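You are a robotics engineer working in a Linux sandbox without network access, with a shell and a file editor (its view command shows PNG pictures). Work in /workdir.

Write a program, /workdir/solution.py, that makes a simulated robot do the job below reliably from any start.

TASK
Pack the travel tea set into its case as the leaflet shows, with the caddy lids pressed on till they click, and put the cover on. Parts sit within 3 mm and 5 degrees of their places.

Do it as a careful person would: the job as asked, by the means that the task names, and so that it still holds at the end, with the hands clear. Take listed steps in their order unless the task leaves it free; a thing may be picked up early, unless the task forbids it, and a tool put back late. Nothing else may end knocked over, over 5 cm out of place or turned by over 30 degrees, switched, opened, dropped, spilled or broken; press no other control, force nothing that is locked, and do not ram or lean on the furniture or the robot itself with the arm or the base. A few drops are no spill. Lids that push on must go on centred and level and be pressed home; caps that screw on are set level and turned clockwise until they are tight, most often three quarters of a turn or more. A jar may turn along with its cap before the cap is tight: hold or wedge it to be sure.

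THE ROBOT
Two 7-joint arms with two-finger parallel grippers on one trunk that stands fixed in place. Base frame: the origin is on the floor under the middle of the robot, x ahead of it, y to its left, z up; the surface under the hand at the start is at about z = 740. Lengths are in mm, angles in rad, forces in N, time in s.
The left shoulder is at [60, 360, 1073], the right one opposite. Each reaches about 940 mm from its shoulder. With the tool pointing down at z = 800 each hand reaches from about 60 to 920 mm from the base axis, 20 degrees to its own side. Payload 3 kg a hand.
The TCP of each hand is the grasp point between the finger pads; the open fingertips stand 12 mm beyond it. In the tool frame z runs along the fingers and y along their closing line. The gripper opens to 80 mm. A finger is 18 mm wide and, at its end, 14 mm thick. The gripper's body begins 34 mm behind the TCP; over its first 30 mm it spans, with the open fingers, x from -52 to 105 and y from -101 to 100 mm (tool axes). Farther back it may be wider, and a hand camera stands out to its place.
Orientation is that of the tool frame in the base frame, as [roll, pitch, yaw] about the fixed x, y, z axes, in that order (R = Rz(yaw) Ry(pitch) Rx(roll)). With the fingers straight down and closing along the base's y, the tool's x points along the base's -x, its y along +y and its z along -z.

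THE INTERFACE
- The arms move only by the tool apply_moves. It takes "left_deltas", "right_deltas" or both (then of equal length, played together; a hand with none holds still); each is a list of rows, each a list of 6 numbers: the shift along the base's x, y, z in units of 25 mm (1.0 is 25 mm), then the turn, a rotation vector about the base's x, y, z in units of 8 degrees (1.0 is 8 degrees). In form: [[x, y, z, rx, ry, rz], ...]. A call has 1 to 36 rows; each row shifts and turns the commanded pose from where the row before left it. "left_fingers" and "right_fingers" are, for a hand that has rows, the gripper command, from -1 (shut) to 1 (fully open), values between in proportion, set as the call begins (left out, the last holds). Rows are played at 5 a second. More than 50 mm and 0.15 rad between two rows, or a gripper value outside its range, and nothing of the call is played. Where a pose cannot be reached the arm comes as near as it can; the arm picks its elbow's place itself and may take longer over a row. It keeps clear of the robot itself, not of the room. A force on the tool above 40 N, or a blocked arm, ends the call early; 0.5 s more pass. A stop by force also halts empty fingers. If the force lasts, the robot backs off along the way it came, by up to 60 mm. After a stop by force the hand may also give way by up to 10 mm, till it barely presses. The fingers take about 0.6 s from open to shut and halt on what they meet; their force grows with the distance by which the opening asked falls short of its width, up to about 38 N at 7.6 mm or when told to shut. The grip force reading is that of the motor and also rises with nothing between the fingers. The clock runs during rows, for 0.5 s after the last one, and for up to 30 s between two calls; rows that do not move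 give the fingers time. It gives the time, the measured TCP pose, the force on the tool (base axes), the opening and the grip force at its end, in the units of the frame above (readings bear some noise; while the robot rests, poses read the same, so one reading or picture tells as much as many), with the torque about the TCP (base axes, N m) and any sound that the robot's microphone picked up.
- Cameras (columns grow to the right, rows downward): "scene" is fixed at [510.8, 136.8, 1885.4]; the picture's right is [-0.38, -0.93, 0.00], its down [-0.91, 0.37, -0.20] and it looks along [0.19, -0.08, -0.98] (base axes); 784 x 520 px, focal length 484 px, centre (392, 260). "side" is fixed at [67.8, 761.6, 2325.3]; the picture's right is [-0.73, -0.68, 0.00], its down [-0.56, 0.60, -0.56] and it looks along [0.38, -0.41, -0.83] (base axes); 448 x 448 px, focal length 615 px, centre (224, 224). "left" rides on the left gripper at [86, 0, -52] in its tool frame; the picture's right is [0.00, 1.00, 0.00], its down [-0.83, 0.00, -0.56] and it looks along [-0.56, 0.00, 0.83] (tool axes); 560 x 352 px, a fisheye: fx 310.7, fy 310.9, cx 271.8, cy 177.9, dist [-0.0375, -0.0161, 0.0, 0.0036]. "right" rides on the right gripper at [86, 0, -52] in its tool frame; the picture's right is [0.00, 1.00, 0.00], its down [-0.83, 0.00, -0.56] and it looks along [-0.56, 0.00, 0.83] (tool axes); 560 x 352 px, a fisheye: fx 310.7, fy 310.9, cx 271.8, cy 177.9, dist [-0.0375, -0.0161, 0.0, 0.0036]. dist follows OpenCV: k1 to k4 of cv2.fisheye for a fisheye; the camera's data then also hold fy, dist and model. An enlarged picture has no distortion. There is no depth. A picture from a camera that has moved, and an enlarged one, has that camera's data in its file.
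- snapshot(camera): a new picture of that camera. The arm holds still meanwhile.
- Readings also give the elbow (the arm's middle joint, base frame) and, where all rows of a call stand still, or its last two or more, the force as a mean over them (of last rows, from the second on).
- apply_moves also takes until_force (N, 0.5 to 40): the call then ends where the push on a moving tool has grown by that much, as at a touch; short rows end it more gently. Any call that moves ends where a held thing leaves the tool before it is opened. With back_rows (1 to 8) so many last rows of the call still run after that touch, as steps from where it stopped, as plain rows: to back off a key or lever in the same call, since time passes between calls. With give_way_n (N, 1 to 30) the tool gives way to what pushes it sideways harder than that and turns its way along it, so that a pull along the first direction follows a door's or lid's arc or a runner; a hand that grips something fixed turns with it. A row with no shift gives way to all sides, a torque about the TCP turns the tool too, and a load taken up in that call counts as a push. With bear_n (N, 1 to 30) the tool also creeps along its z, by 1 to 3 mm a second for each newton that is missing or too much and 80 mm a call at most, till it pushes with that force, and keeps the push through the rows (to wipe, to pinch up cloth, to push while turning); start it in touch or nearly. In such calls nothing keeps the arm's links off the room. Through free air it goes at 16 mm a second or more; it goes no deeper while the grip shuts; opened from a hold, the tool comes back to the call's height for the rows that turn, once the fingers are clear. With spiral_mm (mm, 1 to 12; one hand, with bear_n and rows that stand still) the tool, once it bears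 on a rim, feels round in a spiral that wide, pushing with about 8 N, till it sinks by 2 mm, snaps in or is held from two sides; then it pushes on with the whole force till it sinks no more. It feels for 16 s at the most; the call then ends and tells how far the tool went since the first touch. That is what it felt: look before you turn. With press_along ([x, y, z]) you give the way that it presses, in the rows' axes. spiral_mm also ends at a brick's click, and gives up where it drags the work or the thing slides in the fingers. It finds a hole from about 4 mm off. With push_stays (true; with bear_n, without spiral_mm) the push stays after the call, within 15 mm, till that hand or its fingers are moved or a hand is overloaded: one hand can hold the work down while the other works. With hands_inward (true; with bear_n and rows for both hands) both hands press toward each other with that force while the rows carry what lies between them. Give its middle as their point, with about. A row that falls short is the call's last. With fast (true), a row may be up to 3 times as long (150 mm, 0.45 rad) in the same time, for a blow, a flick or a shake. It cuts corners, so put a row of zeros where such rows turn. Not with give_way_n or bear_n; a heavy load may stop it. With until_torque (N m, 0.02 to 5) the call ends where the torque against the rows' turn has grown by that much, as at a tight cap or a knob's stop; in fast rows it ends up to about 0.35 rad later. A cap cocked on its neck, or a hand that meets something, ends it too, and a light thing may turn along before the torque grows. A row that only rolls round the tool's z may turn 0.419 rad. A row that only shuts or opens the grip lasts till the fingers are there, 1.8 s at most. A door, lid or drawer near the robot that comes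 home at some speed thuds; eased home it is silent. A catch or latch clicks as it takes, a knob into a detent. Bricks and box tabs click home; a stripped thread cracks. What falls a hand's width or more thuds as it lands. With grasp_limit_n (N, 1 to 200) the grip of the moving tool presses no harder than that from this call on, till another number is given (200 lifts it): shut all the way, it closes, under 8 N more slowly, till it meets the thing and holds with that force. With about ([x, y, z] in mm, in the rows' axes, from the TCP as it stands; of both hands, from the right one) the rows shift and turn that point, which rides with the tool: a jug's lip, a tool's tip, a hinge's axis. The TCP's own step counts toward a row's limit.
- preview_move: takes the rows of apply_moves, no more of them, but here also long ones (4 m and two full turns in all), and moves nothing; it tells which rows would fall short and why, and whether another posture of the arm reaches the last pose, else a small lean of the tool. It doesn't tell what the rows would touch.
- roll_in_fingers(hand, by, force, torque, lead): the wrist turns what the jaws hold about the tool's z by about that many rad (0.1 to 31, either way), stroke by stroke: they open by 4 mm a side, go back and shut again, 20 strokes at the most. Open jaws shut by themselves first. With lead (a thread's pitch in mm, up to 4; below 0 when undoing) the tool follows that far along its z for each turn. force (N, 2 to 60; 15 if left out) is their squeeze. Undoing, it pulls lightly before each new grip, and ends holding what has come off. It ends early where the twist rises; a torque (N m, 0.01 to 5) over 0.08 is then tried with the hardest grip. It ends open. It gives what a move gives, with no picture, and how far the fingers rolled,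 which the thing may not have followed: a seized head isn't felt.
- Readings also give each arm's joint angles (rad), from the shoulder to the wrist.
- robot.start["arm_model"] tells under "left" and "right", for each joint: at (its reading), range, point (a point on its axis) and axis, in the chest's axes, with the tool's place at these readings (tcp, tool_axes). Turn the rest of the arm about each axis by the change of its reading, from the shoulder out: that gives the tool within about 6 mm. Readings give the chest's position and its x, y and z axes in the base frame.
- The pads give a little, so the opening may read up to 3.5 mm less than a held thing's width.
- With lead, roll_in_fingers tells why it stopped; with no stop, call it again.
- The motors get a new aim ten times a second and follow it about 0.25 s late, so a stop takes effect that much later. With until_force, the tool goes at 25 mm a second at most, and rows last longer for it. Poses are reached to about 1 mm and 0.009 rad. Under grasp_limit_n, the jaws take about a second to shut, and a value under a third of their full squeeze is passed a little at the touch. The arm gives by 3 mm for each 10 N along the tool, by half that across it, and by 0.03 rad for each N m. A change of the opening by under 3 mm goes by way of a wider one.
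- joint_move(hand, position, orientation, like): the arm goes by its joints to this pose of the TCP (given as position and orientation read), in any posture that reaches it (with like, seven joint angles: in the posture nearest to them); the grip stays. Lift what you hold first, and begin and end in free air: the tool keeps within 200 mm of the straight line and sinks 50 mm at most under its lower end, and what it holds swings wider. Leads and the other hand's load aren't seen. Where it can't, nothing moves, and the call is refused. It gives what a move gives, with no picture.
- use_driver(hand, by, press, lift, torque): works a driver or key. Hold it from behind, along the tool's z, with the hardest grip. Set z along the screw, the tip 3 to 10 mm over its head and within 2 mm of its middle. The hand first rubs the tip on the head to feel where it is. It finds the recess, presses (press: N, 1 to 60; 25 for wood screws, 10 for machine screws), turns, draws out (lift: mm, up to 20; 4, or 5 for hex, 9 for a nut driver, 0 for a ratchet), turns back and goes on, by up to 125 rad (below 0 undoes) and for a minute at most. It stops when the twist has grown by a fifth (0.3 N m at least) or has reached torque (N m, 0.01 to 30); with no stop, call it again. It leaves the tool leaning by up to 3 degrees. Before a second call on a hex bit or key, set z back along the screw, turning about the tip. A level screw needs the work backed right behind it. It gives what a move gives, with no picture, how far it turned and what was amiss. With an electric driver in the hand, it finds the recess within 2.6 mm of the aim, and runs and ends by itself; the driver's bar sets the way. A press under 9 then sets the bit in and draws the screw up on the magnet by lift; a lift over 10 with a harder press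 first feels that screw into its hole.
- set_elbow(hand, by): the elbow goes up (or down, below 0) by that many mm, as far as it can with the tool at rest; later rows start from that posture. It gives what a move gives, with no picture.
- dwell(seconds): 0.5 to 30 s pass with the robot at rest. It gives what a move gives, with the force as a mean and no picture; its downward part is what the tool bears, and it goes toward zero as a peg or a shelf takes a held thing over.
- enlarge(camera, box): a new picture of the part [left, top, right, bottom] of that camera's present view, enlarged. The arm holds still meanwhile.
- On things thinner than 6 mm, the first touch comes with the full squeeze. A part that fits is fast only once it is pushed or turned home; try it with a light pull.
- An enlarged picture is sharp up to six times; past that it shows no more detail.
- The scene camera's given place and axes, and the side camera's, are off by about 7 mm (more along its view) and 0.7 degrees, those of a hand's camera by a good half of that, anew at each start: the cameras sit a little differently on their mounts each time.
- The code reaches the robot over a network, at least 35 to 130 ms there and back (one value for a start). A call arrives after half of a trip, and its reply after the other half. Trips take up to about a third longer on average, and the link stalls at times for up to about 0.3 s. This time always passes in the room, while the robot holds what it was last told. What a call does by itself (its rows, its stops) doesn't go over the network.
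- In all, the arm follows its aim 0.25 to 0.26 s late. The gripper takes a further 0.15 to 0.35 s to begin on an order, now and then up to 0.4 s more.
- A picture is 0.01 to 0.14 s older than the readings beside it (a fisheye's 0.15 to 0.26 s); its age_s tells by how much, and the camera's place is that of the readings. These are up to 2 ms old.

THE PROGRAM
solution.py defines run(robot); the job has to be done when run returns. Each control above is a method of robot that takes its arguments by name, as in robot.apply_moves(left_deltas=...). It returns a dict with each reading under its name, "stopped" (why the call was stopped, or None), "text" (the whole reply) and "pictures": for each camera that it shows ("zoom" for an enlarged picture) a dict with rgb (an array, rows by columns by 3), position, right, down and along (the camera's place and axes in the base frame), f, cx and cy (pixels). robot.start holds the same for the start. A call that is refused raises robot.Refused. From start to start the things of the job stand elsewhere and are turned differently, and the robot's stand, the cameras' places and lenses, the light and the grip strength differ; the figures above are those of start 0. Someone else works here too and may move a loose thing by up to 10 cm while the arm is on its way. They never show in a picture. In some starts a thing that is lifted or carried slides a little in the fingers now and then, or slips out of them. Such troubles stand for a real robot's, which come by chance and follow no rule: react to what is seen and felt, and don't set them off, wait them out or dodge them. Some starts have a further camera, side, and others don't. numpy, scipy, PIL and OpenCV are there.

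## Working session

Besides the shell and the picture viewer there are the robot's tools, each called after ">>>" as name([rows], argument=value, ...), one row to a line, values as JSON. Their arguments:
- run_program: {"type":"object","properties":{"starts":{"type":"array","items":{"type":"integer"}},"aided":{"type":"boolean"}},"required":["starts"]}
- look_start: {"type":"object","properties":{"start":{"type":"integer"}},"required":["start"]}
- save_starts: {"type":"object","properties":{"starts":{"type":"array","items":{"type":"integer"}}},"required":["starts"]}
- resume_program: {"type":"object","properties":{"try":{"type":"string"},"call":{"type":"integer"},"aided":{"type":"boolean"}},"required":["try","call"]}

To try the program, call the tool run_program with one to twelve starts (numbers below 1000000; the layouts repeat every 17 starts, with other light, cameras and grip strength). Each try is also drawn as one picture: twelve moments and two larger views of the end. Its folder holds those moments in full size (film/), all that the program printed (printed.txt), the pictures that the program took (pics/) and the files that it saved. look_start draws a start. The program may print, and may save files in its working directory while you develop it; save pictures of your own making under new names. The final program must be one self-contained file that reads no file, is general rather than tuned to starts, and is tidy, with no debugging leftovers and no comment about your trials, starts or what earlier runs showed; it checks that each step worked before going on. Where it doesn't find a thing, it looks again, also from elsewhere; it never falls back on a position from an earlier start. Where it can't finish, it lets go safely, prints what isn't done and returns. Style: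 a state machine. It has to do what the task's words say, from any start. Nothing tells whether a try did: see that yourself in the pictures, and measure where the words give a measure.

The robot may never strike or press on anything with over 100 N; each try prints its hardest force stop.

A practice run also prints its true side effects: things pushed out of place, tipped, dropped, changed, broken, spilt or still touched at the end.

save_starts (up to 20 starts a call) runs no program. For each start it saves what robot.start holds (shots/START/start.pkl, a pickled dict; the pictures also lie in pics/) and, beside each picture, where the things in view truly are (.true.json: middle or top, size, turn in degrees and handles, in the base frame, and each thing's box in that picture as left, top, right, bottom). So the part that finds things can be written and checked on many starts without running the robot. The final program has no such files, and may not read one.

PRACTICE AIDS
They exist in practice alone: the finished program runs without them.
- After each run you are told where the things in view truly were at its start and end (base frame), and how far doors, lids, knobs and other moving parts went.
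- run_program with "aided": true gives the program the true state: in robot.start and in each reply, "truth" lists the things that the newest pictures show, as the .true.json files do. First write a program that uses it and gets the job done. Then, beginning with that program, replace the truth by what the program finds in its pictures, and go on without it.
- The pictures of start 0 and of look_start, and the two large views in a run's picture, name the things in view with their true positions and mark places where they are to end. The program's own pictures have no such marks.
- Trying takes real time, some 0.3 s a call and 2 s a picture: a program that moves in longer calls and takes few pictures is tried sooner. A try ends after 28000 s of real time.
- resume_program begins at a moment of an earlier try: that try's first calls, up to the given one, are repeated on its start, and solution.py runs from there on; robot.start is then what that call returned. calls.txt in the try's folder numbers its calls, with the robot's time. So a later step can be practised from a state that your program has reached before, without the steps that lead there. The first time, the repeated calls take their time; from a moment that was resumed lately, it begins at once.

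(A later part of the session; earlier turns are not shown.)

```bash
cd /workdir && cat src/b_vision.py
```

```text
# ---------------------------------------------------------------- pictures

def sample(image, pixels):
    """Bilinear values of an image at an array of pixels."""
    flat = pixels.reshape(-1, 2).astype(np.float32)
    grid = np.pad(flat, ((0, -len(flat) % 1000 or 1000), (0, 0))).reshape(-1, 1000, 2)
    values = cv2.remap(image, grid, None, cv2.INTER_LINEAR, borderMode=cv2.BORDER_REPLICATE)
    return values.reshape(-1, *image.shape[2:])[:len(flat)].reshape(*pixels.shape[:-1], *image.shape[2:])


class Lens:
    """A camera's place and projection, with the correction (shift, turn) of its mount."""

    def __init__(self, data, mount):
        self.data = data
        u, _, vt = np.linalg.svd(np.array([data["right"], data["down"], data["along"]]))
        self.given_axes = u @ vt
        self.centre = np.array([data["cx"], data["cy"]]) - 0.5
        self.size = np.array(data["rgb"].shape[1::-1])
        self.remount(mount)

    def remount(self, mount):
        self.axes = rot(mount[3:]) @ self.given_axes
        self.eye = self.data["position"] + mount[:3] @ self.given_axes

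    def project(self, points):
        local = (points - self.eye) @ self.axes.T
        if self.data.get("model") != "fisheye":
            return self.centre + self.data["f"] * local[..., :2] / np.maximum(local[..., 2:], 1.0)
        angle = np.arctan2(norm(local[..., :2]), local[..., 2])
        bent = angle * (1 + sum(k * angle ** (2 * i + 2) for i, k in enumerate(self.data["dist"])))
        return self.centre + unit(local[..., :2]) * bent[..., None] * (self.data["f"], self.data["fy"])

    def pixels_per_mm(self, point):
        return self.data["f"] / max((point - self.eye) @ self.axes[2], 20.0)

    def covers(self, pixels, border=3):
        return ((pixels > border) & (pixels < self.size - 1 - border)).all(-1)


class View(Lens):
    """An undistorted picture. blockers are things of the robot that hide parts of it."""
    FAINT = 7.0     # an edge of this many grey levels counts half

    def __init__(self, data, mount, blockers=()):
        super().__init__(data, mount)
        self.blockers, self.image, self.levels = list(blockers), data["rgb"].astype(np.float32), {}

    @cached_property
    def smooth(self):
        return cv2.GaussianBlur(self.image, (0, 0), 0.7)

    def edge_field(self, blur):
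        blur = max(0.8, round(blur * 2) / 2)
        if blur not in self.levels:
            self.levels[blur] = edge_field(self.image, blur)
        return self.levels[blur]

    def on_plane(self, pixels, z):
        rays = np.concatenate([(pixels - self.centre) / self.data["f"], np.ones_like(pixels[..., :1])], -1) @ self.axes
        return self.eye + rays * ((z - self.eye[2]) / np.minimum(rays[..., 2:], -1e-3))

    def visible(self, points, owner, others):
        """Which points of the owner lie in the picture with nothing in front of them."""
        seen = self.covers(self.project(points))
        sight = unit(self.eye - points)
        for thing in [owner, *others, *self.blockers]:
            size = np.hypot(thing.kind.radius, thing.kind.height / 2) + 2
            ahead = ((thing.middle - points) * sight).sum(1)
            near = seen & (ahead > -size) & (norm(thing.middle - points - ahead[:, None] * sight) < size)
            if near.any():
                steps = np.maximum(ahead[near, None] + np.linspace(-size, size, 48), 1.0)
                steps = np.minimum(steps, norm(self.eye - points[near])[:, None])
                depth = thing.distance(points[near, None] + steps[..., None] * sight[near, None]).min(1)
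                seen[near] = depth > (-0.3 if thing is owner else 0.7)
        return seen

    def outline(self, thing, others):
        """The thing's visible edges: points in its own frame, their pixels and their normals."""
        points, tangents = thing.kind.edges(carry(inverse(thing.pose), self.eye))
        keep = self.visible(carry(thing.pose, points), thing, others)
        points, tangents = points[keep], tangents[keep]
        pixels = self.project(carry(thing.pose, points))
        run = unit(self.project(carry(thing.pose, points + 0.2 * tangents)) - pixels)
        return points, pixels, run[:, ::-1] * (-1, 1)

    def nearest_edges(self, pixels, normals, reach):
        """For each pixel, the way along its normal to the best edge within reach, and that edge's contrast."""
        ticks = np.arange(-round(2 * reach) - 3, round(2 * reach) + 4) / 2
        colours = sample(self.smooth, pixels[:, None] + ticks[:, None] * normals[:, None])
        contrast = norm(colours[:, 4:] - colours[:, :-4])
        before, here, after, ticks = contrast[:, :-2], contrast[:, 1:-1], contrast[:, 2:], ticks[3:-3]
        merit = np.sqrt(here) * ((here >= before) & (here > after)) / (1 + (ticks / reach) ** 2)
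        best = np.arange(len(pixels)), merit.argmax(1)
        bend = np.minimum(before[best] - 2 * here[best] + after[best], -1e-6)
        way = ticks[best[1]] + np.clip(0.25 * (before[best] - after[best]) / bend, -0.25, 0.25)
        return way, here[best] * (merit[best] > 0)


def edge_field(image, blur):
    """Per pixel, the doubled direction of the colour gradient; its length nears 1 on a clear edge."""
    smooth = cv2.GaussianBlur(image, (0, 0), blur)
    gx, gy = (cv2.Sobel(smooth, cv2.CV_32F, i, 1 - i, scale=blur / 3.2) for i in (1, 0))
    xx, yy, xy = ((a * b).sum(2) for a, b in ((gx, gx), (gy, gy), (gx, gy)))
    return np.dstack([xx - yy, 2 * xy]) / (xx + yy + 3 * (2 * View.FAINT) ** 2)[..., None]


def doubled(normals):
    return np.stack([normals[..., 0] ** 2 - normals[..., 1] ** 2, 2 * normals[..., 0] * normals[..., 1]], -1)


# ---------------------------------------------------------------- fitting models to pictures

def slide(thing, view, others, reach, cell, axes=np.eye(3)[:2]):
    """Shifts the thing over a grid along two axes to where its edges agree best. Returns the agreement."""
    points, pixels, normals = view.outline(thing, others)
    if len(points) < 12:
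        return 0.0
    world = carry(thing.pose, points)
    ticks = np.arange(-reach, reach + cell / 2, cell)
    shifts = np.stack(np.meshgrid(ticks, ticks), -1).reshape(-1, 2)
    slopes = np.stack([view.project(world + axis) - pixels for axis in axes])
    edges = view.edge_field(0.6 * cell * view.pixels_per_mm(thing.middle))
    agreement = (sample(edges, pixels + np.tensordot(shifts, slopes, 1)) * doubled(normals)).sum(2).mean(1)
    thing.pose = shifted(thing.pose, shifts[agreement.argmax()] @ axes)
    return agreement.max()


def swivel(thing, view, others, turns, reach, cell):
    """Like slide, trying each of the turns about the vertical as well."""
    trials = [Thing(thing.kind, nudged(thing.pose, np.r_[0, 0, 0, UP * turn])) for turn in turns]
    agreements = [slide(trial, view, others, reach, cell) for trial in trials]
    thing.pose = trials[int(np.argmax(agreements))].pose
    return max(agreements)


STANDING = np.array([20, 20, 0.001, 1e-5, 1e-5, 0.3])
FREE = np.array([20, 20, 20, 0.3, 0.3, 0.3])


def fit(thing, views, others, slack=STANDING, reaches=(2.0, 1.2, 0.7, 0.5)):
    """Refines the thing's pose on the edges of the views and sets its match.

    slack is how far it may shift along and turn about the base axes for the price of one misfit edge.
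    """
    pivot = make_pose(UP * thing.kind.height / 2)
    start, step = thing.pose @ pivot, np.zeros(6)
    probes = np.diag([0.1, 0.1, 0.1, 0.002, 0.002, 0.002])

    def placed(change):
        return nudged(start, change) @ inverse(pivot)

    for reach in reaches:
        rows, misses, weights = [], [], []
        for view in views:
            scale = view.pixels_per_mm(thing.middle)
            points, pixels, normals = view.outline(thing, others)
            way, contrast = view.nearest_edges(pixels, normals, max(reach * scale, 1.5))
            slopes = [((view.project(carry(placed(step + p), points)) - pixels) * normals).sum(1) / p.sum()
                      for p in probes]
            spread = max(0.25 * reach * scale, 0.45)
            rows.append(np.stack(slopes, 1) / spread)
            misses.append(way / spread)
            weights.append(contrast ** 2 / (contrast ** 2 + View.FAINT ** 2))
        rows, misses, weights = np.vstack(rows), np.concatenate(misses), np.concatenate(weights)
        thing.edges_seen = len(misses)
        if len(misses) < 12:
            thing.match = 0.0
            return 0.0
        stiffness = np.diag(1 / np.asarray(slack, float) ** 2)
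        if not thing.kind.period:
            stiffness[3:, 3:] += 1e8 * np.outer(thing.pose[:3, 2], thing.pose[:3, 2])
        change = np.zeros(6)
        for _ in range(6):
            trust = weights / (1 + (misses - rows @ change) ** 2)
            change = np.linalg.solve(rows.T * trust @ rows + stiffness, rows.T * trust @ misses - stiffness @ step)
        step += change
        thing.pose = placed(step)
    thing.match = float(np.mean(weights * (abs(misses - rows @ change) < 2)))
    return thing.match


def calibrate(views, case, others, mount, case_slack):
    """Finds the correction of one camera's mount, and refines the case's pose, from its views of the case.

    Returns the correction and the misfit that is left, in pixels.
    """
    marks = []
    for view in views:
        seen = Thing(CASE, case.pose)
        swivel(seen, view, others, np.arange(-4.5, 4.6, 1.5) * DEG, 48, 3.0)
        if fit(seen, [view], others, FREE, (5, 3, 2, 1.2, 0.8, 0.8)) < 0.6:
            return mount, np.inf
        points, pixels, normals = view.outline(seen, others)
        way, contrast = view.nearest_edges(pixels, normals, 1.5)
        good = (contrast > 2 * View.FAINT) & (abs(way) < 1)
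        marks.append((view, points[good], (pixels + way[:, None] * normals)[good], normals[good]))
    slack = np.r_[5, 5, 5, np.full(3, 0.5 * DEG), case_slack]

    def misses(x):
        pose, found = nudged(case.pose, x[6:] * slack[6:]), []
        for view, points, pixels, normals in marks:
            view.remount(x[:6] * slack[:6])
            found.append(((view.project(carry(pose, points)) - pixels) * normals).sum(1))
        return np.concatenate([*found, x * 0.7])

    best = least_squares(misses, np.zeros(12))
    left = misses(best.x)[:-12]
    case.pose = nudged(case.pose, best.x[6:] * slack[6:])
    return best.x[:6] * slack[:6], float(np.sqrt(np.mean(left ** 2)))
```

```bash
cd /workdir && cat src/c_search.py src/d_robot.py
```

```text
# ---------------------------------------------------------------- searching the table

WORKSPACE = np.array([(560.0, -660.0), (1100.0, 560.0)])
HUES = {"green": (110, 185), "gold": (66, 105), "cork": (53, 72), "wood": (25, 56), "red": (-20, 28),
        "blue": (-155, -80)}     # direction, in degrees, of (log red/green, log green/blue) seen from grey


def tint(colours):
    return np.log((colours[..., :2] + 4) / (colours[..., 1:] + 4))


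def has_colour(tints, colour):
    strength = norm(tints)
    if colour == "steel":
        return strength < 0.12
    low, high = HUES[colour]
    hue = np.arctan2(tints[..., 1], tints[..., 0]) / DEG
    return ((hue - low) % 360 < high - low) & (strength > (0.08 if colour == "green" else 0.2))


def workspace_grid(z, cell):
    x, y = (np.arange(low, high, cell) for low, high in WORKSPACE.T)
    return np.stack([*np.meshgrid(x, y, indexing="ij"), np.full((len(x), len(y)), z)], -1)


def peaks(score, floor, apart, most):
    """The highest local maxima of an image, as (row, column)."""
    tops = (score >= cv2.dilate(score, np.ones((apart, apart), np.uint8))) & (score > floor)
    return np.argwhere(tops)[np.argsort(-score[tops])[:most]]


class Search:
    """Finds things on the table in one view."""

    def __init__(self, view, table):
        self.view, self.table = view, table
        colours, inside = self.flat(table, 8.0)
        tints = tint(colours[inside])
        self.grey = np.median(np.vstack([tints[norm(tints) < 0.25], (0, 0)]), 0)

    def flat(self, z, cell):
        """The view laid out on the level plane at z (rows along x), and where it shows that plane."""
        pixels = self.view.project(workspace_grid(z, cell))
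        colours = sample(self.view.smooth, pixels)
        return colours, self.view.covers(pixels) & (colours.sum(-1) > 3)

    def mask(self, colour, z, cell):
        colours, inside = self.flat(z, cell)
        return has_colour(tint(colours) - self.grey, colour) & inside

    def colour_share(self, thing, others):
        """The share of the thing's visible skin that has its colour."""
        points = thing.skin()
        points = points[::max(1, len(points) // 300)]
        points = points[self.view.visible(points, thing, others)]
        tints = tint(sample(self.view.smooth, self.view.project(points))) - self.grey
        return has_colour(tints, thing.kind.colour).mean() if len(points) > 5 else 0.0

    def ring_guesses(self, kind):
        """Places where the circles of a round thing show."""
        score = 0.0
        for radius, height in kind.rims:
            offsets = np.stack(np.mgrid[-32:33, -32:33][::-1], -1).astype(float)
            ring = np.exp(-(norm(offsets) - radius) ** 2)
            kernel = doubled(unit(offsets)) * (ring / ring.sum())[..., None]
            edges = edge_field(self.flat(self.table + height, 1.0)[0], 0.8)
            score = score + sum(cv2.filter2D(edges[..., k], -1, kernel[..., k]) for k in (0, 1)) / len(kind.rims)
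        return [upright(*(WORKSPACE[0] + peak), self.table) for peak in peaks(score, 0.12, 9, 24)]

    def shape_guesses(self, kind, cell, height):
        """Places and turns at which the top of an oblong thing fills a patch of its colour."""
        mask = self.mask(kind.colour, self.table + height, cell).astype(np.float32)
        half = int(kind.radius / cell) + 9
        offsets = np.stack([*np.mgrid[-half:half + 1, -half:half + 1] * cell, np.zeros((2 * half + 1,) * 2)], -1)
        low, high = kind.skin.min(0), kind.skin.max(0)
        best, best_yaw = np.zeros_like(mask), np.zeros_like(mask)
        for yaw in np.arange(0, kind.period, 5 * DEG):
            local = offsets @ rot(UP * yaw)
            outside = Block(low - UP, high).distance(local * (1, 1, 0) + UP * high[2] / 2)
            top = (outside < 0) & (depth_in_pockets(local) < 0 if kind is CASE else True)
            around = ~top & (outside < 8 * cell)
            kernel = top / top.sum() - 0.7 * around / around.sum()
            score = cv2.filter2D(mask, -1, kernel, borderType=cv2.BORDER_CONSTANT)
            best_yaw[score > best], best = yaw, np.maximum(score, best)
        return [upright(*(WORKSPACE[0] + peak * cell), self.table, best_yaw[tuple(peak)])
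                for peak in peaks(best, 0.3, 15, 3)]

    def guesses(self, kind):
        if kind.rims:
            return self.ring_guesses(kind)
        return self.shape_guesses(kind, *{CASE: (3.0, CASE_TOP), COVER: (3.0, 41.0), SCOOP: (1.5, 12.0)}[kind])

    def has_its_colour(self, thing, others):
        return self.colour_share(thing, others) > (0.08 if thing.kind.colour in ("red", "blue") else 0.68)

    def settle(self, thing, others):
        """Fits a guess. Returns the evidence for it: the edges found, less a price for those missed."""
        if thing.kind in (TEAPOT, PITCHER):
            swivel(thing, self.view, others, np.arange(0, 360, 8) * DEG, 3, 1.0)
            fit(thing, [self.view], others)
            swivel(thing, self.view, others, np.r_[-4:5:2, 176:185:2] * DEG, 0.5, 0.5)
        elif thing.kind.period:
            swivel(thing, self.view, others, np.arange(-4, 4.1, 2) * DEG, thing.kind.radius / 4, 2.0)
        else:
            slide(thing, self.view, others, 3, 1.0)
        fit(thing, [self.view], others)
        return thing.edges_seen * (thing.match - 0.4) * self.has_its_colour(thing, others)

    def find(self, wanted, known):
        """The things, of the wanted kinds and beside the known ones, that the view shows."""
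        sites = []
        for kind in dict.fromkeys(wanted):
            guesses = (Thing(kind, pose) for pose in self.guesses(kind))
            likely = (thing for thing in guesses if not overlaps(thing, known)
                      and (kind.radius > 50 and not kind.rims or self.has_its_colour(thing, known)))
            for thing in islice(likely, wanted.count(kind) + 4):
                evidence = self.settle(thing, known)
                if evidence > 4 and not overlaps(thing, known):
                    sites.append((evidence, thing))
        groups = []
        for evidence, thing in sorted(sites, key=lambda site: -site[0]):
            group = next((group for first, group in groups if overlaps(thing, [first])), None)
            if group is None:
                groups.append((thing, group := {}))
            group.setdefault(thing.kind, (evidence, thing))
        table = np.array([[group.get(kind, (0,))[0] for kind in wanted] for _, group in groups]).reshape(-1, len(wanted))
        return [groups[i][1][wanted[j]][1] for i, j in zip(*linear_sum_assignment(-table)) if table[i, j] > 0]


def overlaps(thing, others):
    """Whether the thing would stand where one of the others does."""
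    for other in others:
        if norm(thing.middle[:2] - other.middle[:2]) < thing.kind.radius + other.kind.radius:
            for a, b in ((thing, other), (other, thing)):
                hull = cv2.convexHull(a.skin()[:, :2].astype(np.float32))
                if cv2.pointPolygonTest(hull, tuple(b.middle[:2]), True) > -8:
                    return True
    return False


# ---------------------------------------------------------------- the robot

TOOL_DOWN = np.diag([-1.0, 1.0, -1.0])
CAMERA_PLACE = np.array([86.0, 0.0, -52.0])     # in the tool frame
CAMERA_AXIS = np.array([-0.5624, 0.0, 0.8269])
FULL_OPENING = 80.0
ROW_UNITS = np.repeat([25.0, 8 * DEG], 3)


class Trouble(Exception):
    """Something did not go as planned; the job takes stock and tries again."""


def tool_axes(yaw, tilt=0.0, lean=0.0):
    """Fingers down, tilted about their closing line (above 0: the camera rises), then that line leaned and turned."""
    angles = np.stack(np.broadcast_arrays(yaw, lean, tilt), -1)
    return Rotation.from_euler("ZXY", angles.reshape(-1, 3)).as_matrix().reshape(*angles.shape, 3) @ TOOL_DOWN


class Arm:
    """One arm: its readings, its reach and its moves. Every move starts from the measured pose."""
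    UPPER_ARM, FOREARM, FOREARM_BEND, WRIST_OFFSET, HAND_LENGTH = 326.6, 392.8, 0.2116, 88.0, 207.0

    def __init__(self, rig, name):
        self.rig, self.name, self.side = rig, name, 1 if name == "left" else -1
        start = rig.robot.start
        self.shoulder = np.add(start["chest position"], start["arm_model"][name]["point"][0])

    def reading(self, what):
        return self.rig.readings[f"{self.name}_{what}"]

    @property
    def pose(self):
        return make_pose(self.reading("position"), Rotation.from_euler("xyz", self.reading("orientation")).as_matrix())

    @property
    def width(self):
        return self.reading("width")

    def bearing(self, position):
        return np.arctan2(position[..., 1] - self.shoulder[1], position[..., 0] - self.shoulder[0])

    def posture(self, poses):
        """For tool poses, with the elbow up: the reach to spare, the sine of the wrist's bend and the hand's turn.

        The turn is that of the last joint: 0 with the camera toward the shoulder.
        """
        flange = poses[..., :3, 3] - self.HAND_LENGTH * poses[..., :3, 2]
        outward = unit(np.cross(poses[..., :3, 2], np.cross(UP, flange - self.shoulder)))
        line = flange - self.WRIST_OFFSET * outward - self.shoulder
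        span = norm(line)
        cosine = (span ** 2 + self.FOREARM ** 2 - self.UPPER_ARM ** 2) / (2 * span * self.FOREARM)
        slope = np.arcsin(line[..., 2] / span) - np.arccos(np.clip(cosine, -1, 1)) - self.FOREARM_BEND
        forearm = unit(line * (1, 1, 0)) * np.cos(slope)[..., None] + UP * np.sin(slope)[..., None]
        turn = np.arctan2(-self.side * (outward * poses[..., :3, 1]).sum(-1), -(outward * poses[..., :3, 0]).sum(-1))
        spare = self.UPPER_ARM + self.FOREARM - span
        return spare, (forearm * outward).sum(-1), wrap(turn + np.pi / 4) - np.pi / 4

    def reaches(self, poses, spare=2.0):
        left, bend, turn = self.posture(poses)
        return (left > spare) & (left < 400) & (bend > -0.15) & (turn > -202 * DEG) & (turn < 105 * DEG)

    def split(self, pose):
        """A pose as (x, y, z, yaw, tilt, lean), the yaw within the hand's range."""
        yaw, lean, tilt = Rotation.from_matrix(pose[:3, :3] @ TOOL_DOWN).as_euler("ZXY")
        middle = self.bearing(pose[:3, 3]) - self.side * np.pi / 4
        return np.r_[pose[:3, 3], wrap(yaw - middle) + middle, tilt, lean]

    def between(self, first, last, shares):
        a, b = self.split(first), self.split(last)
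        return np.array([make_pose(x[:3], tool_axes(*x[3:])) for x in a + np.outer(shares, b - a)])

    def drawn_in(self, pose, radius):
        outward = (pose[:3, 3] - self.shoulder) * (1, 1, 0)
        return shifted(pose, -unit(outward) * max(norm(outward) - radius, 0))

    def way(self, first, last):
        """The stops from first to last and the poses on the way; the hand is drawn in if it cannot turn far out."""
        for radius in (2000, 780, 740, 700, 660, 620):
            stops = [first, self.drawn_in(first, radius), self.drawn_in(last, radius), last]
            poses = np.vstack([self.between(a, b, np.linspace(0, 1, 30)) for a, b in zip(stops, stops[1:])])
            spare = self.posture(poses)[0]
            if spare.min() > min(spare[0], spare[-1], 10) - 1:
                break
        return stops, poses

    def route(self, stops, stride):
        """Poses, one a row, through the stops; the steps are shorter near each stop."""
        poses = [self.pose]
        for stop in stops:
            change = self.split(stop) - self.split(poses[-1])
            if len(poses) > 1 and not change.round(2).any():
                continue
            count = int(1.3 * max(norm(change[:3]) / stride, abs(change[3:]).sum() / 0.14)) + 1
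            shares = np.arange(1, count + 1) / count
            poses += list(self.between(poses[-1], stop, shares - 0.28 * np.sin(2 * np.pi * shares) / (2 * np.pi)))
        return poses

    def apply(self, rows, opening=None, **options):
        if opening is not None:
            options[f"{self.name}_fingers"] = float(np.clip(2 * opening / FULL_OPENING - 1, -1, 1))
        return self.rig.call("apply_moves", **{f"{self.name}_deltas": np.round(rows, 5).tolist()}, **options)

    def play(self, stops, stride=46.0, rest=1, **options):
        """Goes through the stops. Returns why the arm stopped early, or None."""
        poses = self.route(stops, stride)
        rows = [difference(b, a) / ROW_UNITS for a, b in zip(poses, poses[1:])] + [np.zeros(6)] * rest
        for first in range(0, len(rows), 36):
            stopped = self.apply(rows[first:first + 36], **options)["stopped"]
            if stopped:
                return stopped
        return None

    def move(self, *stops, **options):
        """Goes through the stops in free air."""
        for way in (stops, stops[-1:]):
            stopped = self.play(way, **options)
            if stopped:
                raise Trouble(f"the {self.name} arm {stopped}")
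            if norm(difference(stops[-1], self.pose) / (6, 6, 6, 0.08, 0.08, 0.08)) < 1:
                return
        raise Trouble(f"the {self.name} arm did not get where it was sent")

    def trim(self, target, point=np.zeros(3), tolerance=0.5, turn=0.9 * DEG, tries=4):
        """Brings a point of the tool's frame to where the target has it. A turn smaller than the given one is left."""
        for _ in range(tries):
            miss = carry(target, point) - carry(self.pose, point)
            if norm(difference(target, self.pose)[3:]) > turn:
                self.move(target)
            elif norm(miss * (1, 1, 0.6)) > tolerance:
                self.move(shifted(self.pose, miss))
            else:
                return

    def grip(self, opening, rows=4, **options):
        self.apply(np.zeros((rows, 6)), opening, **options)

    def viewpoint(self, target, distance, axes):
        return make_pose(target - axes @ (CAMERA_PLACE + distance * CAMERA_AXIS), axes)

    def home(self):
        return make_pose(self.shoulder + (350, self.side * 70, -40), tool_axes(0.0))


def hand_part(block, tool):
    foot = np.r_[(block.low[:2] + block.high[:2]) / 2, block.low[2]]
    return Thing(Kind("hand", "black", [Block(block.low - foot, block.high - foot)]), tool @ make_pose(foot))


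class Rig:
    """The robot's arms and cameras."""

    def __init__(self, robot):
        self.robot, self.readings = robot, dict(robot.start)
        self.arms = [Arm(self, "left"), Arm(self, "right")]
        self.mounts = {camera: np.zeros(6) for camera in ("scene", "left", "right")}

    def call(self, control, **arguments):
        reply = getattr(self.robot, control)(**arguments)
        self.readings.update({"heard": None, **reply})
        return reply

    def lens(self, camera):
        """The camera's whole view, from where it is now."""
        data = self.robot.start["pictures"][camera]
        for arm in self.arms:
            if arm.name == camera:
                start = self.robot.start
                axes = Rotation.from_euler("xyz", start[f"{camera}_orientation"]).as_matrix()
                moved = arm.pose @ inverse(make_pose(start[f"{camera}_position"], axes))
                data = dict(data, position=carry(moved, data["position"]),
                            **{key: moved[:3, :3] @ data[key] for key in ("right", "down", "along")})
        return Lens(data, self.mounts[camera])

    def _enlarge(self, camera, low, high):
        return self.call("enlarge", camera=camera, box=np.r_[low, high].round(1).tolist())["pictures"]["zoom"]

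    def look(self, camera, points):
        """An enlarged picture of the part of the camera's view that holds the points."""
        lens = self.lens(camera)
        pixels = np.clip(lens.project(points), 0, lens.size)
        low, high = pixels.min(0) - 4, pixels.max(0) + 4
        half = np.maximum(high - low, 60) / 2
        middle = np.clip((low + high) / 2, np.minimum(half, lens.size / 2), np.maximum(lens.size - half, lens.size / 2))
        data = self._enlarge(camera, np.maximum(middle - half, 0), np.minimum(middle + half, lens.size))
        blockers = [hand_part(block, arm.pose) for arm in self.arms
                    for block in fingers(arm.width) + (HAND_BODY[:1] if arm.name == camera else HAND_BODY)]
        return View(data, self.mounts[camera], blockers)

    def panorama(self, corners, mm_per_pixel=0.8):
        """The scene camera's view of a flat region, put together from enlarged pictures."""
        lens = self.lens("scene")
        zoom = max(1.0, 1 / (mm_per_pixel * lens.pixels_per_mm(corners.mean(0))))
        outline = lens.project(corners).astype(np.float32)
        low, high = np.maximum(outline.min(0), 0), np.minimum(outline.max(0), lens.size)
        tile = lens.size / zoom
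        counts = np.ceil((high - low) / (tile - 2)).astype(int)
        whole = dict(lens.data, f=lens.data["f"] * zoom, cx=(lens.data["cx"] - low[0]) * zoom,
                     cy=(lens.data["cy"] - low[1]) * zoom)
        whole["rgb"] = np.zeros((*np.ceil((high - low) * zoom).astype(int)[::-1], 3), np.uint8)
        for index in np.ndindex(*counts):
            corner = np.minimum(low + (tile - 2) * index, lens.size - tile)
            square = (corner + tile * np.array([(0, 0), (1, 0), (1, 1), (0, 1)])).astype(np.float32)
            if cv2.intersectConvexConvex(square, cv2.convexHull(outline))[0] > 0:
                data = self._enlarge("scene", corner, corner + tile)
                scale = whole["f"] / data["f"]
                warp = np.array([[scale, 0, whole["cx"] - 0.5 - scale * (data["cx"] - 0.5)],
                                 [0, scale, whole["cy"] - 0.5 - scale * (data["cy"] - 0.5)]])
                cv2.warpAffine(data["rgb"], warp, whole["rgb"].shape[1::-1], whole["rgb"], cv2.INTER_LINEAR,
                               cv2.BORDER_TRANSPARENT)
        return View(whole, self.mounts["scene"])
```

```bash
cd /workdir && cat src/e_plan.py dev/wrap.py dev/lg.sh dev/t4.py dev/t5.py dev/fv.py
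```

```text
# ---------------------------------------------------------------- planning grasps

class Relief:
    """The heights of things over the table, widened by a choice of margins."""

    def __init__(self, things, table):
        self.low = WORKSPACE[0] - 100
        self.heights = np.full(np.rint(np.ptp(WORKSPACE, axis=0) + 200).astype(int), table, np.float32)
        for thing in things:
            points = carry(thing.pose, thing.kind.fine_skin)
            np.maximum.at(self.heights, self._cells(points), points[:, 2].astype(np.float32))
        self.widened = {}

    def _cells(self, points):
        cells = np.clip((points[..., :2] - self.low + 0.5).astype(int), 0, np.array(self.heights.shape) - 1)
        return cells[..., 0], cells[..., 1]

    def rise(self, poses, points, margin):
        """For each pose, how far it must go up for its points to clear everything."""
        if margin not in self.widened:
            disc = norm(np.moveaxis(np.mgrid[-margin:margin + 1, -margin:margin + 1], 0, -1)) < margin + 0.5
            self.widened[margin] = cv2.dilate(self.heights, disc.astype(np.uint8))
        placed = points @ np.swapaxes(poses[..., :3, :3], -1, -2) + poses[..., None, :3, 3]
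        return (self.widened[margin][self._cells(placed)] - placed[..., 2]).max(-1)


BODY_POINTS = np.vstack([block.skin(14.0) for block in HAND_BODY])
MARGINS = {1: 6.0, 2: 3.5, 3: 2.2, 5: 1.0, 8: 0.3, 12: 0.0}      # room beside the fingers, and its cost


def finger_points(opening):
    return np.vstack([block.skin(4.6) for block in fingers(opening)])


def hand_points(opening):
    return np.vstack([finger_points(opening), BODY_POINTS])


def grasps(kind):
    """Tool poses in a thing's frame, by style and by turn about its axis, with the styles' costs."""
    yaws = np.array([0, np.pi]) if kind.across else np.arange(0, 360, 7.5) * DEG
    if kind is COVER:
        slants = [(0, lean) for lean in range(-36, 37, 6)]
    else:
        slants = [(tilt, 0) for tilt in (-26, -20, -14, -8, 0, 8, 14, 20, 26, 32, 38, 44)]
    poses, costs, firm = [], [], []
    for grip in kind.grips + kind.tugs:
        tips, offset, cost = grip
        for tilt, lean in np.array(slants) * DEG:
            for shift in {offset, -offset}:
                axes = tool_axes(0.0, tilt, lean)
                pad = np.array([shift, 0, tips + 9 * (np.cos(tilt) + abs(np.sin(tilt)))])
                poses.append([upright(0, 0, 0, yaw) @ make_pose(pad - 3 * axes[:, 2], axes) for yaw in yaws])
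                costs.append(cost + (np.hypot(tilt, lean) / (22 * DEG)) ** 2)
                firm.append(grip in kind.grips)
    return np.array(poses), np.array(costs), np.array(firm), yaws


@dataclass
class Plan:
    arm: Arm
    thing: Thing
    goal: np.ndarray        # the thing's pose at the end
    grasp: np.ndarray       # the tool's pose in the thing's frame
    opening: float          # of the fingers as they come down round the thing
    lifted: bool            # else it slides along the table
    cost: float


class Planner:
    """Chooses the arm and the grasp that take a thing from where it is to a goal."""

    def __init__(self, arms, thing, others, table):
        self.arms, self.thing, self.relief = arms, thing, Relief(others, table)
        self.opening = thing.kind.width + thing.kind.spread
        self.fingers = finger_points(self.opening)
        self.grasps, self.styles, self.firm, self.yaws = grasps(thing.kind)
        self.usable = np.ones(self.grasps.shape[:2], bool)
        for pose in (thing.pose, upright(*thing.position)):
            own = Relief([Thing(thing.kind, pose)], table - 100)
            self.usable &= own.rise(pose @ self.grasps, finger_points(self.opening + 4), 3) < -0.3
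        self.picks = self.rate(thing.pose, True)

    def rate(self, pose, wanted):
        """For each arm, the cost of each wanted grasp on the thing at that pose, and the room beside the fingers."""
        poses, ratings = pose @ self.grasps, {}
        for arm in self.arms:
            spare, bend, turn = arm.posture(poses)
            possible = wanted & self.usable & arm.reaches(poses) & (poses[..., 2, 2] < -0.64)
            possible[possible] = arm.reaches(poses[possible] + make_pose(UP * 60) - np.eye(4))
            possible[possible] = self.relief.rise(poses[possible], BODY_POINTS, 10) < -4
            room, cost = np.zeros(possible.shape), np.full(possible.shape, np.inf)
            for margin, price in MARGINS.items():
                possible[possible] = self.relief.rise(poses[possible], self.fingers, margin) < -1
                room[possible], cost[possible] = margin, price
            strain = 4 * np.exp(-spare.clip(0) / 8) + np.exp((0.1 - bend) / 0.2) + ((turn + 0.6) / 2.2) ** 2
            ratings[arm] = cost + strain + 40 * poses[..., 2, 1] ** 2 * (self.thing.kind is not COVER), room
        return ratings

    def akin(self, ratings):
        """The grasps that hold the thing like one of those rated possible."""
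        possible = np.any([np.isfinite(cost) for cost, _ in ratings.values()], 0)
        return possible if self.thing.kind.period == 2 * np.pi else possible.any(1, keepdims=True)

    def lane_is_free(self, arm, start, goal, grasp):
        path = arm.between(start @ grasp, goal @ grasp, np.linspace(0, 1, 16))
        skin = carry(inverse(grasp), self.thing.kind.skin + UP * 3)
        return (arm.reaches(path).all() and self.relief.rise(path, skin, 8).max() < 0
                and self.relief.rise(path, hand_points(self.opening), 8).max() < -3)

    def link(self, start, picks, goal, places, may_slide=False):
        """The cheapest plan from start to goal with the rated grasps, or None."""
        kind, plans = self.thing.kind, []
        spins = self.yaws[:, None] - self.yaws
        allowed = np.abs(wrap(spins, kind.period)) < 0.01 if kind.period else np.ones(spins.shape, bool)
        for arm in self.arms:
            (pick, room), (place, _) = picks[arm], places[arm]
            if np.isinf(pick.min() + place.min()):
                continue
            turns = arm.posture(start @ self.grasps)[2][:, :, None] - arm.posture(goal @ self.grasps)[2][:, None]
            costs = self.styles[:, None, None] + pick[:, :, None] + place[:, None] + 0.4 * abs(turns)
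            costs = np.where(allowed & (self.firm | may_slide)[:, None, None], costs, np.inf)
            for style, i, j in zip(*np.unravel_index(np.argsort(costs, None)[:30], costs.shape)):
                grasp, end = self.grasps[style, i], goal @ upright(0, 0, 0, spins[j, i])
                if np.isinf(costs[style, i, j]):
                    break
                if (arm.reaches(arm.way(shifted(start @ grasp, UP * 60), shifted(end @ grasp, UP * 60))[1], 0.0).all()
                        if self.firm[style] else self.lane_is_free(arm, start, end, grasp)):
                    opening = min(self.opening + np.clip(2 * room[style, i] - 4, 0, 9), FULL_OPENING)
                    plans.append(Plan(arm, self.thing, end, grasp, opening, self.firm[style], costs[style, i, j]))
                    break
        return min(plans, key=lambda plan: plan.cost, default=None)

    def direct(self, goal):
        return self.link(self.thing.pose, self.picks, goal, self.rate(goal, self.akin(self.picks)))

    def by_way_of(self, spots, goal, later=None):
        """The first leg of a way to the goal on which the thing is put down at one of the spots, or None.

        later is the planner for the second leg, if other things will stand elsewhere by then.
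        """
        later, ways = later or self, []
        places = later.rate(goal, self.firm[:, None])
        if not (self.akin(self.picks).any() and self.akin(places).any()):
            return None
        for spot in islice((spot for spot in spots if self.relief.rise(spot, self.thing.kind.skin, 12) < 1), 600):
            first = self.link(self.thing.pose, self.picks, spot, self.rate(spot, self.akin(self.picks)), True)
            second = first and later.link(spot, later.rate(spot, self.akin(places)), goal, places)
            if second:
                first.cost += second.cost
                ways.append(first)
                if len(ways) == 16:
                    break
        return min(ways, key=lambda plan: plan.cost, default=None)


# ======================= DEV WRAPPER (not part of the final program)
import time as _time, pickle as _pickle, traceback as _tb, builtins as _bi
np.set_printoptions(precision=1, suppress=True, linewidth=200)
_log = open("log.txt", "w", buffering=1)
def _w(*a): _bi.print(*a, file=_log)
def print(*a): _w("##", *a)
_D = dict(n=0, truth=None, job=None, fits=0)
_call = Rig.call
def _c(self, control, **k):
    r = _call(self, control, **k); _D["n"] += 1
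    if r.get("truth"): _D["truth"] = r["truth"]
    if control not in ("enlarge", "snapshot"):
        for a in self.arms:
            if f"{a.name}_deltas" in k or k.get("hand") == a.name:
                rows = np.array(k.get(f"{a.name}_deltas", np.zeros((1, 6))))
                o = {x: v for x, v in k.items() if "deltas" not in x}
                snd = [l for l in r["text"].split("\n") if "sound" in l.lower() or "heard" in l.lower() or "micro" in l.lower()]
                _w(f"  c{_D['n']} t{r['t']:.1f} {a.name[0]} n{len(rows)} d{rows.sum(0)[:3]*25} -> {a.pose[:3,3]} ytl{a.split(a.pose)[3:]/DEG} F{np.array(a.reading('contact_force'))} w{a.width} g{a.reading('gripper_force')}", o or "", (r["stopped"] or "").replace("stopped in ", "STOP ")[:70], snd or "")
                if r["stopped"] or snd or "bear_n" in k: _open_text.write(f"--- c{_D['n']}\n" + "\n".join(l for l in r["text"].split("\n") if not l.startswith(("left", "right", "chest", "t:"))) + "\n")
    for cam, data in r.get("pictures", {}).items(): data["call"] = _D["n"]
    return r
_open_text = open("texts.txt", "w", buffering=1)
Rig.call = _c
_refit = Job.refit
def _rf(self, thing, views, *a, **k):
    before = thing.pose.copy(); others = self.others(thing)
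    state = dict(kind=thing.kind.name, pose=before, others=[(o.kind.name, o.pose.copy()) for o in others], args=a, kw=k,
                 views=[(dict(v.data, rgb=cv2.imencode(".png", v.data["rgb"])[1]), v.axes, v.eye, [(b.kind.solids[0].low, b.kind.solids[0].high, b.pose) for b in v.blockers]) for v in views])
    ok = _refit(self, thing, views, *a, **k); d = difference(thing.pose, before); _D["fits"] += 1
    state.update(ok=ok, after=thing.pose.copy()); tag = f"f{_D['fits']:03d}_{_D.get('state','')}_{thing.kind.name.replace(' ','_')}"
    _pickle.dump(state, open(tag + ".pkl", "wb"))
    _w(f"  {tag} c{views[0].data.get('call')} ok={ok} m{thing.match:.2f} at{thing.position} yaw{yaw_of(thing.pose)/DEG:.2f} lean{lean_of(thing.pose)/DEG:.1f} moved{d[:3]} {d[3:]/DEG}" + (" free{} {} m{:.2f}>{:.2f}".format(self.last_change[0][:3], self.last_change[0][3:]/DEG, *self.last_change[1:]) if ok else ""))
    return ok
Job.refit = _rf
def _state(name):
    f = getattr(Job, name)
    def g(self):
        _D["state"] = name; t = _time.process_time()
        _w(f"{name.upper()} {self.slot.name if self.slot else ''}")
        r = f(self)
        if name == "choose" and self.plan and r is not State.FINISH:
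            _w(f"  plan {self.plan.arm.name} {self.plan.thing.kind.name} at{self.plan.thing.position} to{self.plan.goal[:3,3]} cost{self.plan.cost:.1f} lifted{self.plan.lifted} grasp{self.plan.grasp[:3,3]} open{self.plan.opening} cpu{_time.process_time()-t:.1f}")
        if name == "calibrate": _w("  case", self.case.position.round(2).tolist(), yaw_of(self.case.pose)/DEG, {k: np.r_[v[:3], v[3:]/DEG].round(2).tolist() for k, v in self.rig.mounts.items()})
        if name == "survey": _w("  " + "; ".join(f"{t.kind.name} {t.position} {yaw_of(t.pose)/DEG:.0f} m{t.match:.2f}" for t in self.loose))
        if r is not State.DONE and name in ("choose", "verify", "carry", "grasp", "release"):
            _pickle.dump(dict(next=r.name, table=self.table, top=self.table_top, mounts=self.rig.mounts, case=self.case.pose, loose=[(t.kind.name, t.pose) for t in self.loose],
                packed=[s.thing.pose if s.thing else None for s in self.slots]), open(f"s{_D['n']:03d}_{name}.pkl", "wb")) if name == "verify" else None
        return r
    setattr(Job, name, g)
for _s in State:
    if _s is not State.DONE: _state(_s.name.lower())
def run(robot):
    try: Job(robot).run()
    except Exception:
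        _w(_tb.format_exc()); _bi.print(_tb.format_exc()[-700:])
#!/bin/bash
# short log: troubles and results
for d in "$@"; do echo "== $d"; grep -E '^##|Error|Traceback' /workdir/runs/$d/log.txt | cut -c4-${W:-130}; done
# teapot picks and places per layout
exec(open('/workdir/dev/t2.py').read().split("if __name__")[0])
exec(''.join(open(f'/workdir/src/{n}.py').read() for n in('d_robot','e_plan','f_job')))
def setup(s):
    class R: start=pickle.load(open(f'/workdir/shots/{s}/start.pkl','rb')); Refused=ValueError
    job=Job(R); T=[Thing(NAMES[x['name']],upright(*x['centre'][:2],740,x['yaw']*DEG)) for x in truth(s)]
    job.case=[t for t in T if t.kind is CASE][0]; T+= [Thing(CADDY_LID,upright(640,y,740)) for y in(-290,-375)]; job.loose=[t for t in T if t is not job.case]
    job.table_top=cv2.convexHull(np.float32([t.position[:2] for t in T]))
    return job
def pack(job,upto):
    for sl in job.slots:
        if sl.name==upto: return sl
        t=next(t for t in job.loose if t.kind is sl.kind); t.pose=job.goal(sl); sl.thing=t; job.loose.remove(t)
def desc(g):
    y,l,ti=Rotation.from_matrix(g[:3,:3]@TOOL_DOWN).as_euler('ZXY')/DEG
    return f"y{y:.0f} t{ti:.0f} l{l:.0f} p{g[:3,3]}"
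if __name__=='__main__':
  for s in map(int,sys.argv[1:]):
    job=setup(s); sl=pack(job,'teapot'); t=next(t for t in job.loose if t.kind is TEAPOT)
    P=Planner(job.rig.arms,t,job.others(t),740.); out=f"{s} d{norm((t.position-job.rig.arms[1].shoulder)[:2]):.0f} yaw{yaw_of(t.pose)/DEG:.0f} "
    c=P.picks[job.rig.arms[1]][0]+P.styles[:,None]
    i=np.unravel_index(c.argmin(),c.shape); out+=f"pick n{np.isfinite(c).sum()} c{c[i]:.1f} {desc(P.grasps[i])} |"
    for arm in job.rig.arms:
        ends=job.goal(sl)@P.grasps; own=P.own.rise(t.pose @ P.grasps, finger_points(P.opening + 4), 3) < -0.3
        c=P._rate(arm,ends,own)[0]+P.styles[:,None]; i=np.unravel_index(c.argmin(),c.shape); out+=f" {arm.name[0]} c{c[i]:.1f} {desc(P.grasps[i])}"
    p=P.plan(job.goal(sl)); print(out,'direct',p and round(p.cost,1))
# whole teapot story per layout
exec(open('/workdir/dev/t4.py').read().split("def desc")[0])
def desc(p):
    if not p: return 'NONE'
    y,l,ti=Rotation.from_matrix(p.grasp[:3,:3]@TOOL_DOWN).as_euler('ZXY')/DEG
    return f"{p.thing.kind.name} {p.arm.name[0]} c{p.cost:.1f} {'' if p.lifted else 'TUG'} t{ti+l:.0f}"
for s in map(int,sys.argv[1:]):
    job=setup(s); pack(job,'blue caddy'); out=[]; t0=time.time()
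    for n in range(16):
        try:
            if job.choose() is State.FINISH: break
        except Trouble as e: out.append(str(e)); break
        p=job.plan; t=p.thing
        if not job.slot: out.append(f"[{len(job.packed())}] "+desc(p)+f" by{(p.goal[:2,3]-t.position[:2]).round()} {wrap(yaw_of(p.goal)-yaw_of(t.pose))/DEG:.0f}")
        else:
            if p.cost>8 or t.kind is TEAPOT: out.append(desc(p))
            job.slot.thing=t; job.loose.remove(t)
        t.pose=p.goal
    print(s,f'{time.time()-t0:.0f}s','; '.join(out),flush=True)
# fit viewer: python dev/fv.py OUT COLS SIZE files...   (overlay of 'after' pose; red=before)
import sys,pickle,os,glob,time
exec(''.join(open(f).read() for f in sorted(glob.glob('/workdir/src/*.py'))))
np.set_printoptions(precision=2,suppress=True,linewidth=170)
KINDS={k.name:k for k in list(globals().values()) if isinstance(k,Kind)}
def load(f):
    d=pickle.load(open(f,'rb')); views=[]
    for data,axes,eye,bl in d['views']:
        v=View(dict(data,rgb=cv2.imdecode(data['rgb'],1)),np.zeros(6),[Thing(Kind('f','b',[Block(a,b)]),p) for a,b,p in bl]); v.axes,v.eye=axes,eye; views.append(v)
    return d,views,[Thing(KINDS[n],p) for n,p in d['others']]
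def draw(v,things,others,size,crop=True,label=''):
    im=v.data['rgb']; pp=np.vstack([v.project(t.skin()) for t,_ in things]); lo=np.clip(pp.min(0)-25,0,v.size-30) if crop else np.zeros(2); hi=np.clip(pp.max(0)+25,lo+20,v.size) if crop else v.size
    k=size/(hi-lo).max(); out=cv2.warpAffine(im,np.array([[k,0,-k*lo[0]],[0,k,-k*lo[1]]]),(size,size),flags=cv2.INTER_CUBIC)
    for t,c in things:
        for p in v.outline(t,others)[1]: cv2.circle(out,tuple(np.rint((p-lo)*k).astype(int)),1,c,-1)
    cv2.putText(out,label,(3,12),0,.4,(255,255,0)); return out
def grid(ims,cols,out):
    ims=ims+[ims[0]*0]*(-len(ims)%cols); cv2.imwrite(out,np.vstack([np.hstack(ims[i:i+cols]) for i in range(0,len(ims),cols)])[...,::-1])
if __name__=='__main__':
    ims=[]
    for f in sys.argv[4:]:
        d,views,others=load(f); k=KINDS[d['kind']]
        ims.append(draw(views[0],[(Thing(k,d['after']),(255,0,255) if d['ok'] else (255,0,0))],others,int(sys.argv[3]),not os.environ.get('FULL'),os.path.basename(f)[:-4]))
    grid(ims,int(sys.argv[2]),sys.argv[1])
```

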